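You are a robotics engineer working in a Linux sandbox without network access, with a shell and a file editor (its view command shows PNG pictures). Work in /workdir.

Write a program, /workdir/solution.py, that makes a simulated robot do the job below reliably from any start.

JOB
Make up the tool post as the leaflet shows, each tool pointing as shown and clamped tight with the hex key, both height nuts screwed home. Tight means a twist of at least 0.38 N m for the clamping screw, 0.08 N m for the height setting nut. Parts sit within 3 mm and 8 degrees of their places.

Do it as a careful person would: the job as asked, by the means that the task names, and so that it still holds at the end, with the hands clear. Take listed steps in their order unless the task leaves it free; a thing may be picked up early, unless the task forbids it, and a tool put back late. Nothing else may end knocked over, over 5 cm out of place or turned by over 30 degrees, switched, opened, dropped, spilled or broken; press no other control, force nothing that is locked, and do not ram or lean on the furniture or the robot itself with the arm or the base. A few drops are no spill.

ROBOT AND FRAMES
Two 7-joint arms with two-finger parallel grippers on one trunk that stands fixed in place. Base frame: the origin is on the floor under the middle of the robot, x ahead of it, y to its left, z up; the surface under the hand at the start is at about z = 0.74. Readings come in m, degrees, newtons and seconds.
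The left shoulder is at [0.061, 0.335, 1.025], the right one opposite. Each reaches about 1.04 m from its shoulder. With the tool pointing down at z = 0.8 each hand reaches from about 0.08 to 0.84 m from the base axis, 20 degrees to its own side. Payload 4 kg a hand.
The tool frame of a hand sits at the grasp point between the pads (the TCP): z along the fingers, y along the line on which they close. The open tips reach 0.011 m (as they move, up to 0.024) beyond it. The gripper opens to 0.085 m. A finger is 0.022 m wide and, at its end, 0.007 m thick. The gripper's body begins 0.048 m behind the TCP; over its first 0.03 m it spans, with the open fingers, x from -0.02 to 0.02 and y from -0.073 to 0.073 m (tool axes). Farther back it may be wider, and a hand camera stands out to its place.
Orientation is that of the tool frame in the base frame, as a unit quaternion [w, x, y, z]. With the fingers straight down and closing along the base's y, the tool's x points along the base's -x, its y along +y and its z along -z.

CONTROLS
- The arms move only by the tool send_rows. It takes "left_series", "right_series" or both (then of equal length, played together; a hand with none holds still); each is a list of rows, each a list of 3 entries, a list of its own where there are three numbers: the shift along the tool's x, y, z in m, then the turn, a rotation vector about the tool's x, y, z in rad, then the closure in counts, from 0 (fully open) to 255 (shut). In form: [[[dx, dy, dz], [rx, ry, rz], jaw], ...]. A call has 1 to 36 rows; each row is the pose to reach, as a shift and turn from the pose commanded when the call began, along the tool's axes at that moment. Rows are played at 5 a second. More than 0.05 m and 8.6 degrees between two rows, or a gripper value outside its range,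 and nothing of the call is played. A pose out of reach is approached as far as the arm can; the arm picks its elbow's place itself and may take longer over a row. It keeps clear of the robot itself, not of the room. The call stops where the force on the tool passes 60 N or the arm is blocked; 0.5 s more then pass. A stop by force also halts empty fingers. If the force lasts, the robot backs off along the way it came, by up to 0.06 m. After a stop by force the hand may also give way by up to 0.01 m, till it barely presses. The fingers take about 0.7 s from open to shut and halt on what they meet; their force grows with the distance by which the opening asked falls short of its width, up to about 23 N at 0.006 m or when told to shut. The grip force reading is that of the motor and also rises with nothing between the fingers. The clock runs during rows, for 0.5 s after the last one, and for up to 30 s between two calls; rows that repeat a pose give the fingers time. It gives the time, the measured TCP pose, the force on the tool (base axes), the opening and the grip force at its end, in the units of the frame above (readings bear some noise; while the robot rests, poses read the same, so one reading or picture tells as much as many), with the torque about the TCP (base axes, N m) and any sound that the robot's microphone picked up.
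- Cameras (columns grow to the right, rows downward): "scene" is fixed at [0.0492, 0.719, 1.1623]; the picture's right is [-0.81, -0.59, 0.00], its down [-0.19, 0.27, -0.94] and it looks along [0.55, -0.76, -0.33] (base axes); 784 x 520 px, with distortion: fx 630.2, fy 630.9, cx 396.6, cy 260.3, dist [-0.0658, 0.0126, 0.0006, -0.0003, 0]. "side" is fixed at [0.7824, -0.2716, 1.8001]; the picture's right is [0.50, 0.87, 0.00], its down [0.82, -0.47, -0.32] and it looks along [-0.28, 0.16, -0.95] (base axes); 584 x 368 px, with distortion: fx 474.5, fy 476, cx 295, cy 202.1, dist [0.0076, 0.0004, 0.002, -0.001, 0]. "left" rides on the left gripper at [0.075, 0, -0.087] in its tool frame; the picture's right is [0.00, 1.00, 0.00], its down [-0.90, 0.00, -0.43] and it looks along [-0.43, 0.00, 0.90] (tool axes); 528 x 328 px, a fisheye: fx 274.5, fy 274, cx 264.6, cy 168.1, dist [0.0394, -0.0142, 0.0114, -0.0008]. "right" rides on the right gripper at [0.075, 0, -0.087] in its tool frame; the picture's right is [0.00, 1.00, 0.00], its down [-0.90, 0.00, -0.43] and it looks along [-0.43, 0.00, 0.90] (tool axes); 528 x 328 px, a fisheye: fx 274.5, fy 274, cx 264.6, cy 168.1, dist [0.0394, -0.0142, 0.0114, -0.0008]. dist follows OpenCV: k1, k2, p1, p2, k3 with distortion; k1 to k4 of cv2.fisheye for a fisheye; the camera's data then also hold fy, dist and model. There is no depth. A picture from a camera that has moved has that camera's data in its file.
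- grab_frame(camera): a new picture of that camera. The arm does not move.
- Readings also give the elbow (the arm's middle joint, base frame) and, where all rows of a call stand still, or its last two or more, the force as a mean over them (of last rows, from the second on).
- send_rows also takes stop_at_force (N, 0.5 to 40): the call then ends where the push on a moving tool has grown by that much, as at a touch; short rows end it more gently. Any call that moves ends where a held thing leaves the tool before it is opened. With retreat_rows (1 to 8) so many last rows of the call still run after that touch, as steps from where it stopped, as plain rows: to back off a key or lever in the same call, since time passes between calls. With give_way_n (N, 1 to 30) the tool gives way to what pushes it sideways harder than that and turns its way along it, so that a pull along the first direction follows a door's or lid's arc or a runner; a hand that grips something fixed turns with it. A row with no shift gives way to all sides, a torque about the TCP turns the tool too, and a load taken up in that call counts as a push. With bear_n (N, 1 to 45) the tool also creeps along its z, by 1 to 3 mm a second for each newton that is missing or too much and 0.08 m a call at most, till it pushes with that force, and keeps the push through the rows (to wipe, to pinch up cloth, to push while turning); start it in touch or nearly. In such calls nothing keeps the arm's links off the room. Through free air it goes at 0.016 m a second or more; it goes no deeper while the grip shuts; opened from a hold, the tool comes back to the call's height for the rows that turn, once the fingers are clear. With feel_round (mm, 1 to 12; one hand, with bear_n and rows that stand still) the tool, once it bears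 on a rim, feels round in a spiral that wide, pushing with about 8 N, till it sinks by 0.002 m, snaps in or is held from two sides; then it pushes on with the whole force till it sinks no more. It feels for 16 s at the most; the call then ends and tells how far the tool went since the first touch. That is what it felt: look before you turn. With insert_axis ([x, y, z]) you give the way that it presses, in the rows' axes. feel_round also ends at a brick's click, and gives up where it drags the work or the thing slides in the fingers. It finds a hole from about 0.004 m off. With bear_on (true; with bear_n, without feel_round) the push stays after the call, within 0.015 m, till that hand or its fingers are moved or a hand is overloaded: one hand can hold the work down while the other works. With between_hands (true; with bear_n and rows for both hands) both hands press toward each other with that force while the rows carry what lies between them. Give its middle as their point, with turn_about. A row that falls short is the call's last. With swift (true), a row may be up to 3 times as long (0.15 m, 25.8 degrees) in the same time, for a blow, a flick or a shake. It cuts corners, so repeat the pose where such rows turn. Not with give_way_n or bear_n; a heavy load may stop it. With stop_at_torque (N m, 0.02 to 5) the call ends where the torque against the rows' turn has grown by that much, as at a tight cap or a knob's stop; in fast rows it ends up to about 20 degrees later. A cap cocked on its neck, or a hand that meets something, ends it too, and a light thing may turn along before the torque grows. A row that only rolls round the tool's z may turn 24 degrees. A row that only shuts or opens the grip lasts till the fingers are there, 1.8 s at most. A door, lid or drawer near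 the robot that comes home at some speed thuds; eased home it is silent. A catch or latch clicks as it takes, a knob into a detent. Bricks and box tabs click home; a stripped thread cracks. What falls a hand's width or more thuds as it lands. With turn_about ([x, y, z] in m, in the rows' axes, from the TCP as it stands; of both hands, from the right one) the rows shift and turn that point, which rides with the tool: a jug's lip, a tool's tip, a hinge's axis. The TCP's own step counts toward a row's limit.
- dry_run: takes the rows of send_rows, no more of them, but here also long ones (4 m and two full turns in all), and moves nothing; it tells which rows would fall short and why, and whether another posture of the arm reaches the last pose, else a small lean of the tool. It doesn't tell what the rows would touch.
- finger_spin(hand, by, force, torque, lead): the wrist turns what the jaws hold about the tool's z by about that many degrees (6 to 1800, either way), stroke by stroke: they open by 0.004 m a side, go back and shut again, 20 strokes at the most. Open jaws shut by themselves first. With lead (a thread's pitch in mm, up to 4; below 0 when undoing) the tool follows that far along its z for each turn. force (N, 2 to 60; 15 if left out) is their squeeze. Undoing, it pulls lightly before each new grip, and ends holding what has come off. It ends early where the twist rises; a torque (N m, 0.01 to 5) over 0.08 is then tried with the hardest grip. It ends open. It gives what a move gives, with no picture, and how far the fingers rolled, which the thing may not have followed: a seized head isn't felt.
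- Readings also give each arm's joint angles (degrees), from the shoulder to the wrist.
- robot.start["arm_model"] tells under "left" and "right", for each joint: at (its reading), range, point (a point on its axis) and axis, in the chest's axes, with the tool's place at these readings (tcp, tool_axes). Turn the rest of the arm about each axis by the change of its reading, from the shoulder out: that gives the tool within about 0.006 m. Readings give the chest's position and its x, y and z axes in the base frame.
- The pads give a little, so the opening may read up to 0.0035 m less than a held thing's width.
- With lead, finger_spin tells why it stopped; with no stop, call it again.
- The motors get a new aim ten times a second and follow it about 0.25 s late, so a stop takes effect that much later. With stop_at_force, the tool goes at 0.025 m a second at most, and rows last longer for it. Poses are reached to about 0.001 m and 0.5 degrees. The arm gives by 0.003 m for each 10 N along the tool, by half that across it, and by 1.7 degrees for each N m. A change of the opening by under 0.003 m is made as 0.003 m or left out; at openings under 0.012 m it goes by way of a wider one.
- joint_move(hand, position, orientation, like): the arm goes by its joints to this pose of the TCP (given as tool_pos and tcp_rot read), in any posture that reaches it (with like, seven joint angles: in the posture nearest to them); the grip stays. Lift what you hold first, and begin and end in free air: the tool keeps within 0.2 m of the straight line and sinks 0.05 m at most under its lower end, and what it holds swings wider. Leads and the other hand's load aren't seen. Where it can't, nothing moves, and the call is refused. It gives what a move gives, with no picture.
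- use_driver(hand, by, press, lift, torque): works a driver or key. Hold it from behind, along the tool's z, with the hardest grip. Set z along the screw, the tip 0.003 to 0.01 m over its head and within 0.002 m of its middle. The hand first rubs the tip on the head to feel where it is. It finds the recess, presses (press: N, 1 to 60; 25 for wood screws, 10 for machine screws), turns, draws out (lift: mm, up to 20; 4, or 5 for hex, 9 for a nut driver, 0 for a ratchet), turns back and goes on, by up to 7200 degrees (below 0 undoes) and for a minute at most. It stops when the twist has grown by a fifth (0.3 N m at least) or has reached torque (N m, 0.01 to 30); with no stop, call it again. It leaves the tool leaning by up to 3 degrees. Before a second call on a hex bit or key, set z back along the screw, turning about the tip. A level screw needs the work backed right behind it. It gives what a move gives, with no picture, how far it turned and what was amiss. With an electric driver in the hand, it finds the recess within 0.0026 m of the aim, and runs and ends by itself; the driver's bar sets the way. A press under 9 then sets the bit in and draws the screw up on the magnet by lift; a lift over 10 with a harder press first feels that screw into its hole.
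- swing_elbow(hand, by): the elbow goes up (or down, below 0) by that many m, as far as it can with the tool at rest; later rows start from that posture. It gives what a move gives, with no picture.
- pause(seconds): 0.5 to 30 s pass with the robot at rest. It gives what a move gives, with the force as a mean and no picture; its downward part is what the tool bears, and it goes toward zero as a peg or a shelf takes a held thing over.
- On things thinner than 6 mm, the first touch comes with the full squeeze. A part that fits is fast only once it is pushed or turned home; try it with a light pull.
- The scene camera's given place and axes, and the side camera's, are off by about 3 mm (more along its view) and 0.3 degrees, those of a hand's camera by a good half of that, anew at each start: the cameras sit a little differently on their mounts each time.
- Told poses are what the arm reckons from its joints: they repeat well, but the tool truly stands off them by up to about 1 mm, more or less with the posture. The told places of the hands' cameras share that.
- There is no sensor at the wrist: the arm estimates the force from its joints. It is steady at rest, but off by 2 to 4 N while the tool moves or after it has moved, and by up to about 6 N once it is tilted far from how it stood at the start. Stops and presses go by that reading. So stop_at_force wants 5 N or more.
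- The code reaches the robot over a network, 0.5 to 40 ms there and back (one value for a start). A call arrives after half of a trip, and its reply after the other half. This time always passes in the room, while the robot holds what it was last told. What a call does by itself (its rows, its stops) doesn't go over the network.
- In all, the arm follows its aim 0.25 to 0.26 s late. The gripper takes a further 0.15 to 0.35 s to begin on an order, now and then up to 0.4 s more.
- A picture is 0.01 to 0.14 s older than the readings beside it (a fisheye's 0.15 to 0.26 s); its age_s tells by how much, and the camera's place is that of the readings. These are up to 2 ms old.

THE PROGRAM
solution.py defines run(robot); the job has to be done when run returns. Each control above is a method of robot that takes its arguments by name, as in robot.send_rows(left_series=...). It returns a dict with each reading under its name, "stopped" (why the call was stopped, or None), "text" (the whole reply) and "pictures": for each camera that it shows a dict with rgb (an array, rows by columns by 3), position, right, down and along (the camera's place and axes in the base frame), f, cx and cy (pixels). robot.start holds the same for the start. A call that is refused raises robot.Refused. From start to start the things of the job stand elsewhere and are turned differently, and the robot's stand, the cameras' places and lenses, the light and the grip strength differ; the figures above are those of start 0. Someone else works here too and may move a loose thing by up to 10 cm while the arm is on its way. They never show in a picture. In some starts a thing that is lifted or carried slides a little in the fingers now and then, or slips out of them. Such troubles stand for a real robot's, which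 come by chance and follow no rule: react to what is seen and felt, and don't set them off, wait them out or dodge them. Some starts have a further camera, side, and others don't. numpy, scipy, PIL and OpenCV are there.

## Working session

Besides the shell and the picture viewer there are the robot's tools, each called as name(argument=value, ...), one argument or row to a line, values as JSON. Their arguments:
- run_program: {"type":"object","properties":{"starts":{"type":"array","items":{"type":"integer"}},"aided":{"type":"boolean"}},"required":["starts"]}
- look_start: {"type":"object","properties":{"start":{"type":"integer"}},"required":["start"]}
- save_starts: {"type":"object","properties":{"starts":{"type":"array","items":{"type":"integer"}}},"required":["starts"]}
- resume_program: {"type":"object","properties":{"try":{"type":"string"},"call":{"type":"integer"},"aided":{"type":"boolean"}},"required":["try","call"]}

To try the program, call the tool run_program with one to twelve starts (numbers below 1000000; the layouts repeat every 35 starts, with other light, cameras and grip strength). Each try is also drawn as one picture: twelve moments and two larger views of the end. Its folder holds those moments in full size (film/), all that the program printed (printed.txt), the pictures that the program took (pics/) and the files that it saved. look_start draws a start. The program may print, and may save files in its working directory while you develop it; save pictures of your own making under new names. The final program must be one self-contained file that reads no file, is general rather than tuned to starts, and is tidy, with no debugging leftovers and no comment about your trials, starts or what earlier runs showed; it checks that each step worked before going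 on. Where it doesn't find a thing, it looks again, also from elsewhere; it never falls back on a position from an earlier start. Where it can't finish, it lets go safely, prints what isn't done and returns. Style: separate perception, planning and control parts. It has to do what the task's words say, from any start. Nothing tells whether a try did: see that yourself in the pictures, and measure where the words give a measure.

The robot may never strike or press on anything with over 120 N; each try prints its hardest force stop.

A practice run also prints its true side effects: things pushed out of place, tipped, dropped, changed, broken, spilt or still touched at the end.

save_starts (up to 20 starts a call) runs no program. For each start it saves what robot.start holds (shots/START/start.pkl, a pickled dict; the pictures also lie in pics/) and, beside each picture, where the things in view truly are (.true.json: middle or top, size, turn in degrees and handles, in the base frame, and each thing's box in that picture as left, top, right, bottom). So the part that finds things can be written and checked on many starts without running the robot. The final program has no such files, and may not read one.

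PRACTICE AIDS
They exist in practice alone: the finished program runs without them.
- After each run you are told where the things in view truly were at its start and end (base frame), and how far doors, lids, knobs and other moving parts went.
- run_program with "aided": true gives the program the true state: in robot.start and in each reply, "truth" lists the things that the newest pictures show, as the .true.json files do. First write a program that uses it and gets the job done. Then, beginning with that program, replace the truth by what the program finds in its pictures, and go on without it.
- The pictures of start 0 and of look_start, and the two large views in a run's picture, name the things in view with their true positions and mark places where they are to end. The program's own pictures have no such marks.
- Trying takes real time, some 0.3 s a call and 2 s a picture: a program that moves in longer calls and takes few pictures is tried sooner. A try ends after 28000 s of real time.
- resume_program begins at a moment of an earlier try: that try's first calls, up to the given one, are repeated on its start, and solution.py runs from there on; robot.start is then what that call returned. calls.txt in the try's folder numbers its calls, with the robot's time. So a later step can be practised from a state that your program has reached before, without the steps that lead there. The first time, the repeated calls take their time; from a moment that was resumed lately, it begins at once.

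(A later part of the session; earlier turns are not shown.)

```bash
cd /workdir && cat src/00_head.py src/10_solids.py src/12_shapes.py
```

```text
"""Make up the quick-change tool post as its leaflet shows.

Sections: geometry, shapes of the things, perception, planning, control, and the job itself.
Lengths are in metres (the shape tables in millimetres), angles in degrees, poses are 4 x 4 matrices.
"""
import collections
import functools
import itertools
import math

import cv2
import numpy as np
from scipy import ndimage
from scipy.sparse import csgraph
from scipy.spatial import ConvexHull, cKDTree
from scipy.spatial.transform import Rotation

# ======================================================================================================
# Geometry
# ======================================================================================================

MM = 0.001
BENCH = 0.74
X, Y, Z = np.eye(3)


def unit(v):
    v = np.asarray(v, float)
    return v / (np.linalg.norm(v, axis=-1, keepdims=True) + 1e-12)


def spin(vector):
    """Rotation matrix of a rotation vector in radians."""
    return cv2.Rodrigues(np.array(vector, float))[0]


def rotvec(matrix):
    return Rotation.from_matrix(matrix).as_rotvec()


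def rot(axis, degrees):
    return spin(unit(axis) * math.radians(degrees))


def swing(a, b):
    """Rotation vector of the shortest turn from direction a to direction b."""
    c = np.cross(a, b)
    return unit(c) * math.atan2(np.linalg.norm(c), np.dot(a, b))


def angle(a, b):
    return math.degrees(math.acos(np.clip(unit(a) @ unit(b), -1, 1)))


def wrap(degrees):
    return (degrees + 180) % 360 - 180


def pose(position=(0, 0, 0), rotation=np.eye(3)):
    T = np.eye(4)
    T[:3, :3], T[:3, 3] = rotation, position
    return T


def inverse(T):
    return pose(-T[:3, :3].T @ T[:3, 3], T[:3, :3].T)


def apply(T, points):
    return np.asarray(points, float) @ T[:3, :3].T + T[:3, 3]


def shifted(T, shift):
    return pose(T[:3, 3] + shift, T[:3, :3])


def turned(T, rotation, about):
    """The pose T after a turn about a fixed point."""
    return pose(about + rotation @ (T[:3, 3] - about), rotation @ T[:3, :3])


def frame(z, y):
    """Rotation with the given z axis and a y axis as near to y as can be."""
    z = unit(z)
    x = unit(np.cross(y, z))
    return np.c_[x, np.cross(z, x), z]


def between(point, low, high):
    """Whether a point lies between two corners, as seen from above."""
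    return (low[:2] < point[:2]).all() and (point[:2] < high[:2]).all()


def heading(v):
    return math.degrees(math.atan2(v[1], v[0]))


def level(degrees):
    return rot(Z, degrees) @ X


# ======================================================================================================
# Shapes
# ======================================================================================================

class Solid:
    """A convex piece, given by its corners in millimetres."""

    def __init__(self, corners):
        self.corners = np.array(corners, float) * MM
        self.hull = ConvexHull(self.corners)
        _, first = np.unique(np.round(self.hull.equations, 5) + 0.0, axis=0, return_index=True)
        self.planes = self.hull.equations[first]

    def depth(self, points):
        """Signed distance, positive outside (a lower bound near the corners)."""
        return (points @ self.planes[:, :3].T + self.planes[:, 3]).max(-1)

    def edges(self, step):
        """Points on the edges, with their tangents."""
        points, tangents = [], []
        for i, corners in enumerate(self.hull.simplices):
            for k, j in enumerate(self.hull.neighbors[i]):
                if j > i and self.hull.equations[i, :3] @ self.hull.equations[j, :3] < 0.999:
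                    a, b = self.corners[np.delete(corners, k)]
                    n = max(1, round(np.linalg.norm(b - a) / step))
                    points.append(a + np.outer((np.arange(n) + 0.5) / n, b - a))
                    tangents.append(np.tile(unit(b - a), (n, 1)))
        return np.vstack(points), np.vstack(tangents)

    def skin(self, step):
        """Points spread over the surface."""
        points = []
        for a, b, c in self.corners[self.hull.simplices]:
            n = math.ceil(max(np.linalg.norm(b - a), np.linalg.norm(c - a), np.linalg.norm(c - b)) / step * 1.5)
            i, j = np.nonzero(np.add.outer(np.arange(n + 1), np.arange(n + 1)) <= n)
            points.append(a + np.outer(i / n, b - a) + np.outer(j / n, c - a))
        return np.vstack([self.corners, thin(np.vstack(points), step)])


class Round(Solid):
    """An upright cylinder."""

    def __init__(self, diameter, z0, z1, x=0.0, y=0.0):
        super().__init__([(*p, z) for p in polygon(16, diameter, x, y) for z in (z0, z1)])
        self.middle, self.radius, self.ends = np.array([x, y, 0]) * MM, diameter / 2 * MM, (z0 * MM, z1 * MM)

    def depth(self, points):
        radial = np.linalg.norm(points[..., :2] - self.middle[:2], axis=-1) - self.radius
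        return np.maximum(radial, np.maximum(self.ends[0] - points[..., 2], points[..., 2] - self.ends[1]))

    def edges(self, step):
        n = max(12, round(2 * math.pi * self.radius / step))
        out = np.array([level(360 * k / n) for k in range(n)])
        return (np.vstack([self.middle + out * self.radius + z * Z for z in self.ends]),
                np.tile(np.cross(Z, out), (2, 1)))

    def outline(self, eye, step):
        """Points on the two lines where the wall turns away from the eye."""
        to_eye = (eye - self.middle)[:2]
        reach = np.linalg.norm(to_eye)
        if reach < 1.5 * self.radius:
            return np.zeros((0, 3))
        n = max(1, round((self.ends[1] - self.ends[0]) / step))
        heights = self.ends[0] + (np.arange(n) + 0.5) / n * (self.ends[1] - self.ends[0])
        a = math.atan2(to_eye[1], to_eye[0]) + np.array([[-1], [1]]) * math.acos(self.radius / reach)
        return self.middle + np.stack(np.broadcast_arrays(self.radius * np.cos(a), self.radius * np.sin(a), heights),
                                      -1).reshape(-1, 3)


def thin(points, step):
    return points[np.unique(np.floor(points / step + 0.37).astype(int), axis=0, return_index=True)[1]]


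def polygon(n, diameter, x=0.0, y=0.0):
    return [(x + diameter / 2 * math.cos(2 * math.pi * k / n), y + diameter / 2 * math.sin(2 * math.pi * k / n))
            for k in range(n)]


def prism(outline, z0, z1):
    return Solid([(x, y, z) for x, y in outline for z in (z0, z1)])


def box(x0, x1, y0, y1, z0, z1):
    return Solid(list(itertools.product((x0, x1), (y0, y1), (z0, z1))))


def hexagon(across_flats, z0, z1):
    return prism(polygon(6, across_flats / math.cos(math.pi / 6)), z0, z1)


class Shape:
    """A thing made of convex pieces, less some holes, with the edges that a camera may see of it."""

    def __init__(self, name, solids, holes=(), step=1.5, skin_step=3.0, middle=None):
        self.name, self.solids, self.holes, self.step = name, solids, holes, step * MM
        self.planes = np.zeros((len(solids), max(len(s.planes) for s in solids), 4))
        for i, s in enumerate(solids):
            self.planes[i] = np.resize(s.planes, self.planes.shape[1:])
        self.corners = np.vstack([s.corners for s in solids])
        self.middle = (self.corners.min(0) + self.corners.max(0)) / 2 if middle is None else np.array(middle) * MM
        self.radius = np.linalg.norm(self.corners - self.middle, axis=1).max()
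        points, tangents = (np.vstack(v) for v in zip(*[s.edges(self.step) for s in [*solids, *holes]]))
        keep = np.flatnonzero(self._creased(points, tangents))
        keep = keep[np.unique(np.round(points[keep] / (0.6 * self.step)), axis=0, return_index=True)[1]]
        self.edge_points, self.edge_tangents = points[keep], tangents[keep]
        skin = np.vstack([s.skin(skin_step * MM) for s in solids])
        self.skin = skin[self.depth(skin) > -0.4 * MM]
        self.bulk = np.vstack([self.skin, *[(s.corners + 3 * s.corners.mean(0)) / 4 for s in solids]])

    def _creased(self, points, tangents):
        """Which points lie on a real edge, and not on the seam between two pieces."""
        u = unit(np.cross(tangents, [0.31, 0.53, 0.79]))
        a = np.linspace(0, 2 * math.pi, 24, endpoint=False)[:, None, None]
        ring = points + 0.3 * MM * (np.cos(a) * u + np.sin(a) * np.cross(tangents, u))
        filled = self.depth(ring) < 0
        for hole in self.holes:
            filled &= hole.depth(ring) > 0
        share = filled.mean(0)
        return (share > 0.05) & (share < 0.95) & (abs(share - 0.5) > 0.07)

    def depth(self, points):
        return np.min([s.depth(points) for s in self.solids], 0)

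    def hides(self, points, eye):
        """Which points this shape hides from the eye (all in the shape's frame)."""
        normals, offsets = self.planes[..., :3].astype(np.float32), self.planes[..., 3:].astype(np.float32)
        points = (points + 0.4 * MM * unit(eye - points)).astype(np.float32)
        slope = normals @ (eye.astype(np.float32) - points).T
        slope[slope == 0] = 1e-12
        t = -(normals @ points.T + offsets) / slope
        enter = (t * (slope < 0)).max(1).clip(0)
        leave = np.where(slope > 0, t, np.float32(1)).min(1).clip(None, 1)
        return (enter < leave).any(0)

    def edges(self, eye):
        """The edge points and their tangents that the eye sees (all in the shape's frame)."""
        walls = [s.outline(eye, self.step) for s in self.solids if isinstance(s, Round)]
        points = np.vstack([self.edge_points, *walls])
        tangents = np.vstack([self.edge_tangents, np.tile(Z, (len(points) - len(self.edge_points), 1))])
        seen = ~self.hides(points, eye)
        return points[seen], tangents[seen]


BOTH = (1, -1)
BLOCK_TOP, HOLDER_HEIGHT, BOARD_TOP = 76, 37.5, 9

# The block: x runs along the tools, the dovetails are at +y and -y, z = 0 is the bench.
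BLOCK = Shape('block', [
    prism([(a * x, b * y) for a in BOTH for b in BOTH for x, y in ((60, 80), (55, 85))], 0, 14),
    box(-37.7, 37.7, -69.8, 69.8, 14, 30), box(-41.9, 41.9, -41.9, 41.9, 30, BLOCK_TOP), hexagon(14.8, BLOCK_TOP, 83),
    *[prism([(-16.4, s * 41.9), (16.4, s * 41.9), (22.5, s * 50.9), (-22.5, s * 50.9)], 30, BLOCK_TOP) for s in BOTH]],
    [*[Round(15, 56, BLOCK_TOP, 0, s * 21) for s in BOTH],
     *[box(-8.3, 8.3, s * 30, s * 50.9, 45.7, 62.3) for s in BOTH]], step=3, skin_step=4)

# The holder: the groove is at -x, the slot for the tool at +x.
STUD_X, HOLE_X, HOLE_Y, SLOT_FLOOR = -4, 8.5, 26, 8.7
HOLDER = Shape('holder', [
    box(-8.4, 0, -42, 42, 0, HOLDER_HEIGHT), box(0, 17.5, -42, 42, 0, SLOT_FLOOR),
    box(0, 17.5, -42, 42, 23.7, HOLDER_HEIGHT), Round(7.3, HOLDER_HEIGHT, 55, STUD_X),
    *[prism([(-17.5, s * 17.6), (-8.4, s * 23.5), (-8.4, s * 42), (-17.5, s * 42)], 0, HOLDER_HEIGHT) for s in BOTH]],
    [Round(8.5, 30, HOLDER_HEIGHT, HOLE_X, s * HOLE_Y) for s in BOTH], step=2)

# The tool: its point is at +x, with the gold insert on top.
TOOL = Shape('tool', [box(-54, 43.7, -5.9, 5.9, 0, 12), prism([(43.7, -5.9), (43.7, 5.9), (52.5, 0)], 0, 12),
                      prism([(43.7, -4.9), (43.7, 4.9), (54, 0)], 12, 13)], step=2, middle=(0, 0, 6))
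TOOL_ENDS = Shape('ends', TOOL.solids, [box(-51.5, 36, -9, 9, -3, 16)], step=1.2, middle=(0, 0, 6))    # outside its holder
TOOL_TIPS = Shape('tips', TOOL.solids, [box(-50, 41, -9, 9, -3, 16)], step=1.2, middle=(0, 0, 6))
INSERT = np.array([(x, side * 0.45 * (54 - x), 13) for x in (45.5, 47.5, 49.5, 51.5) for side in (0, 1, -1)]) * MM
PLUNGER = Shape('plunger', [box(-9.9, 9.9, -7.9, 7.9, 0, 15.9)])
PLUNGER_FACE = np.array([(-9.9, y, z) for y in (-3, 0, 3) for z in (5, 8, 11)]) * MM
SPINDLE = Shape('spindle', [Round(13.9, 0.4, 28), Round(21.4, 28, 31.6), hexagon(13.9, 31.6, 43.7)])
SPINDLE_TOP = Shape('top', [hexagon(13.9, 43.5, 43.7)], step=0.8)
SCREW = Shape('screw', [Round(7, 0.3, 20), Round(12.7, 20, 28)], [Round(6.6, 24, 28)], step=1.2)
SCREW_TOP = Shape('top', [Round(12.9, 27.9, 28)], step=0.8)
NUT = Shape('nut', [Round(29.5, 0, 4), Round(15.3, 4, 19.2), Round(21.8, 19.2, 31)], [Round(9.4, 0, 31)])


def hex_bar(*stations):
    """Pieces of a hexagonal bar that lies in the x-z plane, through stations (x, z, its direction there)."""
    rings = [[(x - r * math.sin(math.radians(a)), y, z + r * math.cos(math.radians(a))) for r, y in polygon(6, 6.9)]
             for x, z, a in stations]
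    return [Solid(a + b) for a, b in zip(rings, rings[1:])]


# The hex key: the long arm runs up z from its tip, the short arm along +x.
KEY = Shape('key', hex_bar((0, 0, 90), (0, 82.3, 90), (1.3, 87, 60), (4.7, 90.4, 30), (9.4, 91.7, 0), (32.7, 91.7, 0)),
            step=2, skin_step=2.5, middle=(0, 0, 55))
KEY_LINE = np.array([*[(0, 0, z) for z in range(3, 84, 4)], (1.3, 0, 87), (4.7, 0, 90.4),
                     *[(x, 0, 91.7) for x in range(9, 32, 2)]]) * MM
REST = Shape('rest', [box(-65, 65, -35, 35, 0, 8), *[box(x - 4, x + 4, -30, 30, 8, 16) for x in (-42.3, 42.3)]],
             step=3, skin_step=4)

SOCKETS = ((-50, 24, 39, 15), (5, 16.5, 31, 8.4), (55, 16.5, 31, 8.4))    # y, diameter, top, bore
SOCKET_X, SOCKET_FLOOR = -25, 11


def board_shape(side):
    cradles = [box(x - 4, x + 4, side * (20 + y0), side * (20 + y1), z0, z1) for x in (30, 90)
               for y0, y1, z0, z1 in ((-11.3, 11.3, BOARD_TOP, 16), (-11.3, -6.5, 16, 19.5), (6.5, 11.3, 16, 19.5))]
    return Shape('board', [box(-115, 115, -85, 85, 0, BOARD_TOP), *cradles,
                           *[Round(d, BOARD_TOP, top, SOCKET_X, side * y) for y, d, top, _ in SOCKETS]],
                 [Round(bore, BOARD_TOP, top, SOCKET_X, side * y) for y, _, top, bore in SOCKETS], step=3, skin_step=4)


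BOARDS = {side: board_shape(side) for side in BOTH}
SLABS = (REST, *BOARDS.values())

# The leaflet stands on its lower edge and leans back, towards +x.
LEAFLET_UP = rot(Y, 32) @ Z
LEAFLET = Shape('leaflet', [Solid([up * LEAFLET_UP + y * Y + back * X
                                   for up in (0, 305) for y in (-215, 215) for back in (0, 1.5)])], step=6, skin_step=8,
                middle=(0, 0, 0))
LEAFLET_STAND = Shape('stand', [Solid([(x, y, z) for y in (-170, 170) for x, z in ((5, 0), (170, 0), (90, 130))])],
                      step=20, skin_step=8)


def tip_reach(width):
    """How far the finger tips stand beyond the TCP at an opening (both in millimetres)."""
    return math.sqrt(57.5 ** 2 - (width / 2 - 5.5) ** 2) - 33


def pad_solids(width):
    tip = tip_reach(width)
    return [box(-11, 11, s * width / 2, s * (width / 2 + 7), tip - 37.5, tip) for s in BOTH]


@functools.cache
def hand_shape(width):
    """The gripper, its camera and the wrist in the tool frame, at an opening in whole millimetres."""
    h, tip = width / 2, tip_reach(width)
    backs = [box(-8, 8, s * (h + 7), s * (h + 13), tip - 37.5, tip - 6) for s in BOTH]
    links = [Solid([(a * x, s * y, z) for a in BOTH for x, y, z in (
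        (15, h, tip - 36), (15, h + 15, tip - 34), (15, h + 36, tip - 39), (19, 69 + h / 7, -62),
        (20, 69 + h / 7, -92), (20, 6, -62), (20, 6, -92))]) for s in BOTH]
    return Shape('hand', [*pad_solids(width), *backs, *links, box(-20, 20, -40, 40, -104, -46), Round(80, -150, -102),
                          box(-58, -30, -22, 22, -121, -82), box(36, 97, -16, 16, -126, -82),
                          box(30, 82, -48, 48, -175, -142), Round(96, -350, -150)], step=50, skin_step=10)


@functools.cache
def finger_screen(width):
    """The fingers, a little enlarged, as they stand in their camera's way."""
    h, tip = width / 2, tip_reach(width)
    return Shape('fingers', [solid for s in BOTH for solid in (
        box(-12, 12, s * (h + 0.3), s * (h + 15), tip - 38, tip + 1),
        Solid([(a * x, s * y, z) for a in BOTH for x, y, z in (
            (16, h - 1, tip - 34), (16, h + 16, tip - 31), (17, h + 39, tip - 37), (21, 78, -62), (21, 5, -62))]))],
        step=50, skin_step=50)
```

```bash
cd /workdir && cat src/30_parts.py
```

```text
# Tints: a range of brightness and a range of warmth.
DARK, COPPER, SILVER = ((-3, -0.15), (-0.4, 0.3)), ((-1, 0.5), (0.55, 2)), ((-0.6, 1.5), (-0.1, 0.35))
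WOOD, GOLD = ((-0.3, 2), (0.3, 2)), ((-0.3, 2), (0.55, 3))
BUSY = 0.055


class Kind:
    """A sort of loose part: how many there are, how they look and lie, and the turns that leave them the same."""

    def __init__(self, shape, count, tints, heights, lies, twins=(np.eye(3),), round_=False):
        self.shape, self.name, self.count, self.tints, self.stances = shape, shape.name, count, tints, lies
        self.heights = heights
        self.twins = [turned(np.eye(4), rotation, shape.middle) for rotation in twins]
        self.round = round_
        self.seen = 0.32 if tints is SILVER else 0.42    # close pictures show at least this share of its edges

    def tinted(self, tints):
        """Whether these tints, one for each view, may be those of such a part."""
        (darkest, brightest), (coldest, warmest) = self.tints
        return len(tints) > 0 and in_range(np.median(tints, 0), ((darkest - 0.4, brightest + 0.1), (coldest - 0.1, warmest + 0.1)))


def leaning(*slants, floors=(0, BOARD_TOP)):
    return [Stance(pitch, roll, floors=floors, leaning=True) for pitch, roll in slants]


PLUNGERS = Kind(PLUNGER, 2, COPPER, (15, 24), [Stance(period=180), Stance(90, period=90), *leaning((30, 0), (0, 30))],
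                [rot(Z, a) @ rot(X, b) for a in (0, 180) for b in (0, 90, 180, 270)])
SPINDLES = Kind(SPINDLE, 2, SILVER, (18, 27, 42, 54),
                [Stance(period=60), Stance(82), Stance(180, period=1),
                 *leaning((15, 0), (65, 0), (100, 0))], [rot(Z, 60 * k) for k in range(6)])
HOLDERS = Kind(HOLDER, 2, DARK, (36, 45, 84), [Stance(), Stance(90), Stance(-90), Stance(roll=90), Stance(roll=-90), *leaning(
    (16, 0), (-16, 0), (0, 9), (0, -9), (75, 0), (-75, 0), (105, 0), (-105, 0), floors=(0, 5))])
TOOLS = Kind(TOOL, 2, DARK, (12, 21, 27), [Stance(floors=(0, BOARD_TOP, 16)), *leaning((7, 0), (-7, 0), (15, 0))])
SCREWS = Kind(SCREW, 4, SILVER, (9, 18, 27, 39), [Stance(period=1), Stance(180, period=1),
                                                  Stance(82), *leaning((50, 0), (65, 0), (105, 0), (120, 0))], round_=True)
NUTS = Kind(NUT, 2, SILVER, (21, 30, 39), [Stance(period=1), Stance(180, period=1), Stance(98),
                                           *leaning((20, 0), (75, 0), (115, 0))], round_=True)
KEYS = Kind(KEY, 1, DARK, (6, 15, 21), [Stance(roll=roll, floors=(0, BOARD_TOP, 16)) for roll in (90, -90)]
            + leaning((0, 80), (0, 100), (0, -80), (0, -100), floors=(0, 8)))
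KINDS = (HOLDERS, TOOLS, KEYS, NUTS, SPINDLES, PLUNGERS, SCREWS)
SMALL = KINDS[3:]


class Part(Body):
    def __init__(self, kind, T):
        super().__init__(kind.shape, T)
        self.kind, self.match, self.evidence = kind, 0.0, 0.0
        self.seat = None    # where on the block it has been fitted
        self.snug = False   # whether it has been run down its thread
        self.views = []     # close views of it as it lies now
        self.failures = collections.Counter()    # of the grasps that were tried on it


def best_views(views, body, count, others=()):
    """The views that show most of a body."""
    points = apply(body.T, body.shape.middle + 0.5 * (body.shape.skin[::max(1, len(body.shape.skin) // 12)] - body.shape.middle))
    worth = []
    for view in views:
        seen = view.contains(view.project(points))
        seen[seen] = ~view.hidden(points[seen], others)
        worth.append(seen.mean() / np.linalg.norm(view.eye - body.middle) ** 2)
    return [views[k] for k in np.argsort(worth)[::-1][:count] if worth[k] > 0.3 * max(worth)]


def refit(body, views, shift_mm, turn_degrees, others=(), reaches=(4, 2.5, 1.5), slack=0.3):
    """Fit a body to the views; gives the covariance. The cameras may give way by `slack` millimetres meanwhile."""
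    moves = Freedom(pose(body.middle), shift_mm, turn_degrees)
    links = [Link(body, view, [moves], [Freedom(None, slack, slack / 10)], others) for view in views]
    spread = adjust(links, reaches)[:6, :6] if links else np.eye(6)
    body.match, body.evidence = agreement(body, views, others)
    for link in links:
        link.view.T = link.view_start
    return spread


def flat_pose(part, others, bench):
    """The pose near its own in which a part lies flat on the bench, on a board or in a socket; None if it leans."""
    up = part.T[2, :3]
    ups = [twin[:3, :3] @ stance.rotation[2] for stance in part.kind.stances if not stance.leaning for twin in part.kind.twins]
    if part.kind is TOOLS:
        ups += [Y, -Y]
    if part.kind.tints is SILVER:
        ups = [math.hypot(*u[:2]) * level(heading(up)) + u[2] * Z for u in ups]
    nearest = min(ups, key=lambda u: angle(u, up))
    T = turned(part.T, spin(swing(part.T[:3, :3] @ nearest, Z)), part.middle)
    floors = [SOCKET_FLOOR] if socketed(T, others) else [0, BOARD_TOP, 16]
    drops = bench + MM * np.array(floors) - apply(T, part.shape.corners)[:, 2].min()
    drop = drops[np.argmin(abs(drops))]
    return shifted(T, drop * Z) if angle(nearest, up) < 7 and abs(drop) < 0.003 else None


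def refine(part, views, others, bench):
    """Fit a part to close views, lying flat unless it looks clearly better otherwise."""
    free = Part(part.kind, part.T)
    refit(free, views, 2, 4, others, (6, 4, 2.5, 1.5))
    flats = [Part(part.kind, T) for T in (flat_pose(part, others, bench), flat_pose(free, others, bench)) if T is not None]
    for flat in flats:
        refit(flat, views, (2, 2, 0.1), (0.1, 0.1, 4), others, (5, 3, 1.5))
    doubt = 0.08 if borne(free, others, bench, 0.0015) else 0.4
    best = max([free, *flats], key=lambda p: p.match - doubt * (p is free))
    sunk = max(0.0, bench - apply(best.T, part.shape.corners)[:, 2].min())
    part.T = shifted(best.T, sunk * Z)
    part.match = best.match if sunk < 0.003 else agreement(part, views, others)[0]


def locate(part, views, others, bench):
    """Refine a part's pose, also from starts round about it, lest the fit cling to a shadow or to a wrong slant."""
    starts = [shifted(part.T, 0.006 * level(azimuth)) for azimuth in range(0, 360, 60)]
    refine(part, views, others, bench)
    if part.kind in SMALL and part.match < 0.6:
        starts += [T for T, _, _ in comb(part.kind, views, part.middle, 0.012, others, bench, 4)]
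    for _ in range(3):
        if part.match < (0.55 if part.kind.tints is SILVER else 0.65):
            starts += [turned(part.T, rot(axis, turn), part.middle) for axis in part.T[:3, :3].T for turn in (-20, 20)]
            starts += [shifted(part.T, 0.008 * sign * unit(part.middle - view.eye)) for view in views[:2] for sign in BOTH]
            starts += [part.T @ pose(rotation=rot(Z, turn)) for turn in (-70, -45, 45, 70) if part.kind is KEYS]
        rivals, starts = [Part(part.kind, T) for T in starts], []
        for rival in rivals:
            refine(rival, views, others, bench)
        best = max([part, *rivals], key=lambda fit: fit.match + 0.03 * (fit is part) + 0.2 * borne(fit, others, bench, 0.004))
        if best is part:
            break
        part.T = best.T
        refine(part, views, others, bench)


def gauge_grip(part, tool, grasp, grip, views, others, shift_mm=(0.4, 0.7, 0.25), swing_degrees=0.5):
    """Fit a held part to pictures, from a guess of its pose in the tool frame.

    The shifts are level between the pads, across them, and down. The part's size in a picture may not set its distance.
    """
    fit = Part(part.kind, tool @ grip)
    moves = Freedom(pose(apply(fit.T, grasp.point), frame(downhill(tool), tool[:3, 1])), shift_mm, (0.5, swing_degrees, 0.7))
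    links = [Link(fit, view, [moves], [Freedom(pose(view.eye, frame(fit.middle - view.eye, tool[:3, 1])), (0, 0, 3), 0)],
                  others) for view in views]
    adjust(links, (5, 3, 2, 1.5))
    fit.match = agreement(fit, views, others)[0]
    for link in links:
        link.view.T = link.view_start
    return fit


def downhill(tool):
    """The steepest way down in the plane of the pads."""
    return unit(tool[2, 1] * tool[:3, 1] - Z)


def gauge_slide(part, tool, grasp, grip, views, others):
    """The likeliest fit of a held part that has slid down between the pads, or swung about them."""
    fits = []
    for drop, turn in itertools.product((0, 3, 6, 9), (0, -6, 6, -13, 13, -22, 22)):
        slid = shifted(turned(grip, rot(Y, turn), apply(grip, grasp.point)), drop * MM * downhill(tool) @ tool[:3, :3])
        fits.append(gauge_grip(part, tool, grasp, slid, views, others, (0.5, 0.7, 1.2), 2))
        fits[-1].match -= 0.004 * abs(turn)
    return max(fits, key=lambda fit: fit.match)


def find_head(view, T):
    """The middle of the top of a screw that stands about at the pose T; None if the view does not show it."""
    top = Body(SCREW_TOP, T)
    refit(top, [view], (1.5, 1.5, 0.01), 0.01, (), (5, 3, 2, 1.5), slack=0.01)
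    return apply(top.T, 0.028 * Z) if top.match > 0.5 else None


def find_turn(view, T):
    """By how much the head of a spindle is turned from the pose T; 30 degrees, the most, if the view does not show it."""
    tops = [Body(SPINDLE_TOP, T @ pose(rotation=rot(Z, yaw))) for yaw in (-20, 0, 20)]
    for top in tops:
        refit(top, [view], (1.5, 1.5, 0.01), (0.01, 0.01, 12), (), (5, 3, 2, 1.5))
    best = max(tops, key=lambda top: top.match)
    note('turn', wrap(6 * heading((inverse(T) @ best.T)[:3, 0])) / 6, best.match)
    return wrap(6 * heading((inverse(T) @ best.T)[:3, 0])) / 6 if best.match > 0.45 else 30


def find_key_tip(views, guess):
    """Where the key's dark end stands out beyond the pads, in the tool frame and level with the guess; or None."""
    corners = np.array([(1.73, -3, -12), (1.73, -3, 0), (3.46, 0, 0), (1.73, 3, 0), (1.73, 3, -12)]) * MM
    rim = np.linspace(corners[:-1], corners[1:], 10, axis=1)[:, 1:-1]
    pads = np.linspace([(11, -4.1, 8), (11, 4.1, 8)], [(11, -4.1, 22), (11, 4.1, 22)], 8, axis=1) * MM
    outward = np.array([-Y, level(-30), level(30), Y, -Y, Y])[:, None] * 0.6 * MM
    tips = guess + grid_points((-0.004, 0.004), (-0.0025, 0.0025), 0.1 * MM, 0).reshape(-1, 1, 1, 3)
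    points, scores = np.concatenate([tips + rim, tips * Y + pads], 1), 0
    for view in views:
        outer, inner = (view.sample(view.tint, view.project(apply(view.tool, points + s * outward)).reshape(len(tips), -1, 2))
                        for s in BOTH)
        scores = scores + (outer - inner)[..., 0].clip(-0.5, 0.8).reshape(points.shape[:3]).mean(2) / len(views)
    best = scores.sum(1).argmax()
    note('tip', tips[best, 0, 0] / MM, scores[best])
    return tips[best, 0, 0] if scores[best, 1:3].mean() > 0.2 else None


def agreement(body, views, others=()):
    """The share of a body's edges that the pictures show, and their length in millimetres beyond chance."""
    traces = [Trace(body, view, 2, others) for view in views]
    fresh = [view.fresh[tuple(np.round(t.pixels).astype(int).T[::-1])] for view, t in zip(views, traces)]
    total = sum(t.length @ f for t, f in zip(traces, fresh))
    if total < 20:
        return 0.0, 0.0
    share = sum(t.match() * f @ t.length for t, f in zip(traces, fresh)) / total
    return share, (share - 0.3) * np.mean([f.sum() for f in fresh]) * body.shape.step / MM


def tint_of(body, views, others=()):
    """The tint of a body's surface in each view that shows it."""
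    tints = []
    for view in views:
        points = apply(body.T, body.shape.skin)
        points = points[view.contains(view.project(points))]
        points = points[~view.hidden(points, [body, *others])]
        if len(points) > 3:
            tints.append(np.median(view.sample(view.tint, view.project(points)[None])[0], 0))
    return np.array(tints).reshape(-1, 2)


def overlap(a, b):
    """How deep two bodies reach into each other; below zero, the gap between them."""
    if np.linalg.norm(a.middle - b.middle) > a.shape.radius + b.shape.radius + 0.005:
        return -0.005
    points = apply(inverse(b.T) @ a.T, a.shape.bulk)
    depth = -b.shape.depth(points)
    for hole in b.shape.holes:
        depth = np.minimum(depth, hole.depth(points))
    return depth.max()


def borne(body, others, bench, play):
    """Whether a body rests on something and reaches into nothing, give or take the play."""
    deepest = max(bench - apply(body.T, body.shape.corners)[:, 2].min(), *[overlap(body, other) for other in others])
    return abs(deepest) < play


def find_fixture(relief, views, shape, cells, yaws, others=()):
    """A thing that stands flat on the bench at one of the cells; None if there is none."""
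    bodies = []
    for T, _ in search(relief, shape, Stance(floors=[0]), cells, 3, yaws):
        bodies.append(Body(shape, pose(np.r_[T[:2, 3], relief.bench], rot(Z, heading(T[:3, 0])))))
        refit(bodies[-1], best_views(views, bodies[-1], 5, others), (3, 3, 0.3), (0, 0, 2), others)
    best = max(bodies, key=lambda body: body.match, default=None)
    return best if best and best.match > 0.35 else None


def insert_shows(tool, views, others):
    """Above zero if the views show a golden spot where this pose of a tool has its insert, below zero if they don't."""
    vote = 0.0
    for view in views:
        points = apply(tool.T, INSERT)
        points = points[view.contains(view.project(points))]
        points = points[~view.hidden(points, [tool, *others])]
        if len(points) > 2:
            gold = view.sample(view.warm_spots, view.project(points)[None])[0]
            vote += len(points) / len(INSERT) * (2 * np.clip(gold / 0.25, 0, 1).mean() - 1)
    return vote


def settle_tool(tool, views, others):
    """Tell which end of a tool is the point and which face bears the gold insert."""
    variants = []
    for flip, roll in itertools.product((0, 180), (0, 90, 180, 270)):
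        T = tool.T @ turned(np.eye(4), rot(Z, flip) @ rot(X, roll), TOOL.middle)
        slid = [Body(TOOL_TIPS, T @ pose(x * MM * X)) for x in np.arange(-12, 13, 1.5)]
        variant = Part(TOOLS, max(slid, key=lambda tips: agreement(tips, views[:3], others)[0]).T)
        refit(variant, views, 1.5, 2, others, (3, 1.5))
        worth = variant.match + agreement(Body(TOOL_TIPS, variant.T), views, others)[0]
        variants.append((worth + 0.3 * np.clip(insert_shows(variant, views, others), -1.5, 1.5), variant))
    tool.T = max(variants, key=lambda item: item[0])[1].T


def explain(kinds, relief, views, cells, others):
    """The part that best explains what is seen above a patch of cells, or None."""
    best = None
    for slanted in (False, True):
        for kind in kinds:
            for stance in (s for s in kind.stances if s.leaning == slanted):
                most = 1 if stance.period < 100 else 4 if kind.tints is SILVER and not slanted else 2
                for T, _ in search(relief, kind.shape, stance, cells, most,
                                   possible=lambda T: borne(Body(kind.shape, T), others, relief.bench, 0.0035)):
                    part = Part(kind, T)
                    shown = best_views(views, part, 5, others)
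                    refit(part, shown, stance.shift_mm, stance.turn_degrees, others)
                    part.worth = part.evidence * part.match * (0.8 if slanted else 1)
                    if (part.match > 0.42 and (best is None or part.worth > best.worth)
                            and borne(part, others, relief.bench, 0.003) and kind.tinted(tint_of(part, shown, others))):
                        best = part
        if best and best.match > (0.55 if best.kind.tints is SILVER else 0.7):
            break
    if best and best.kind is TOOLS:
        settle_tool(best, best_views(views, best, 6, others), others)
    return best


def sockets_of(body):
    """The sockets of a board: the kind of part that each takes, and the pose of that part in it."""
    return [(SPINDLES if bore > 10 else SCREWS, body.T @ pose(np.array([SOCKET_X, side * y, SOCKET_FLOOR]) * MM))
            for side, shape in BOARDS.items() if body.shape is shape for y, _, _, bore in SOCKETS]


def socketed(T, bodies):
    """Whether a part at this pose stands in a socket of one of the bodies."""
    return any(np.linalg.norm((T - socket)[:2, 3]) < 0.004 for body in bodies for _, socket in sockets_of(body))


def in_sockets(board, views, others):
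    """The parts that stand in the sockets of a board."""
    for kind, T in sockets_of(board):
        parts = [Part(kind, T @ pose(rotation=rot(Z, yaw))) for yaw in ((0,) if kind.round else (0, 15, 30, 45))]
        shown = [] if any(overlap(parts[0], o) > 0.002 for o in others) else best_views(views, parts[0], 5, others)
        for part in parts:
            refit(part, shown, (0.7, 0.7, 0.3), (0.5, 0.5, 8), others)
        part = max(parts, key=lambda p: p.match)
        if part.match > 0.45 and kind.tinted(tint_of(part, shown, others)):
            yield part


def find_parts(wanted, views, known, bench, low, high, areas=(), tops=()):
    """Find so many parts of each kind, the large ones first; they may lie on slabs or on the shapes of `tops`."""
    for view in views:
        view.discount([])
    found = [part for board in known for part in in_sockets(board, views, known)
             if wanted.get(part.kind) and between(part.middle, low, high)]
    for group, radius in (((HOLDERS, TOOLS, KEYS), 0.06), ((PLUNGERS,), 0.016), ((NUTS, SPINDLES, SCREWS), 0.02)):
        counts = {kind: wanted.get(kind, 0) - sum(p.kind is kind for p in found) for kind in group}
        counts = {kind: count for kind, count in counts.items() if count > 0}
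        if counts:
            for view in views:
                view.discount([*known, *found], areas, tops)
            storeys = 30 if HOLDERS in counts and high[1] - low[1] < 0.5 else 20    # a dropped holder may stand on end
            found += find_group(counts, radius, Relief(views, bench, low, high, storeys), views, [*known, *found], tops)
    if wanted.get(KEYS) and not any(part.kind is KEYS and part.match > 0.72 for part in found):
        rest = [part for part in found if part.kind is not KEYS]
        key = find_key(views, [*known, *rest], bench, low, high, areas)
        found = [*rest, key] if key else [part for part in found if part in rest or part.match > 0.55]
    for view in views:
        view.discount([])
    return found


def find_group(counts, radius, relief, views, known, tops):
    """Find parts of kinds that look alike, in patches of that radius, from the busiest on."""
    kinds, parts = list(counts), []
    cells = relief.cells(sorted({h for kind in kinds for h in kind.heights}), kinds[0].tints, BUSY, round(radius / 0.003))
    cells = cells[outside(cells, [body for body in known if body.shape not in SLABS and not tops])]
    for _ in range(2 * sum(counts.values()) + 8):
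        if not len(cells) or all(sum(p.kind is k and p.match > 0.5 for p in parts) >= counts[k] for k in kinds):
            break
        weights = relief.busy_at(cells)
        crowd = cKDTree(cells).query_ball_point(cells, radius / 3)
        distance = np.linalg.norm(cells - cells[np.argmax([weights[near].sum() for near in crowd])], axis=1)
        part = explain(kinds, relief, views, cells[distance < radius], [*known, *parts])
        lacking = [kind for kind in kinds if kind in SMALL and sum(p.kind is kind for p in parts) < counts[kind]]
        if not part and weights[distance < radius].max() > 1.5 * BUSY:
            part = find_small(lacking, views, cells[distance < radius].mean(0), [*known, *parts], relief.bench)
        keep = distance > radius / 2
        if part:
            parts.append(part)
            keep = (distance > radius / 10) & outside(cells, [part], radius / 3)
        cells = cells[keep]
    parts.sort(key=lambda part: -part.worth)
    return [part for kind in kinds for part in [p for p in parts if p.kind is kind][:counts[kind]]]


def outside(cells, bodies, margin=0.004):
    """Which cells of the bench lie clear of the bodies, as seen from above."""
    clear = np.ones(len(cells), bool)
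    for body in bodies:
        clear &= cKDTree(apply(body.T, body.shape.skin)[:, :2]).query(cells[:, :2])[0] > margin
    return clear
```

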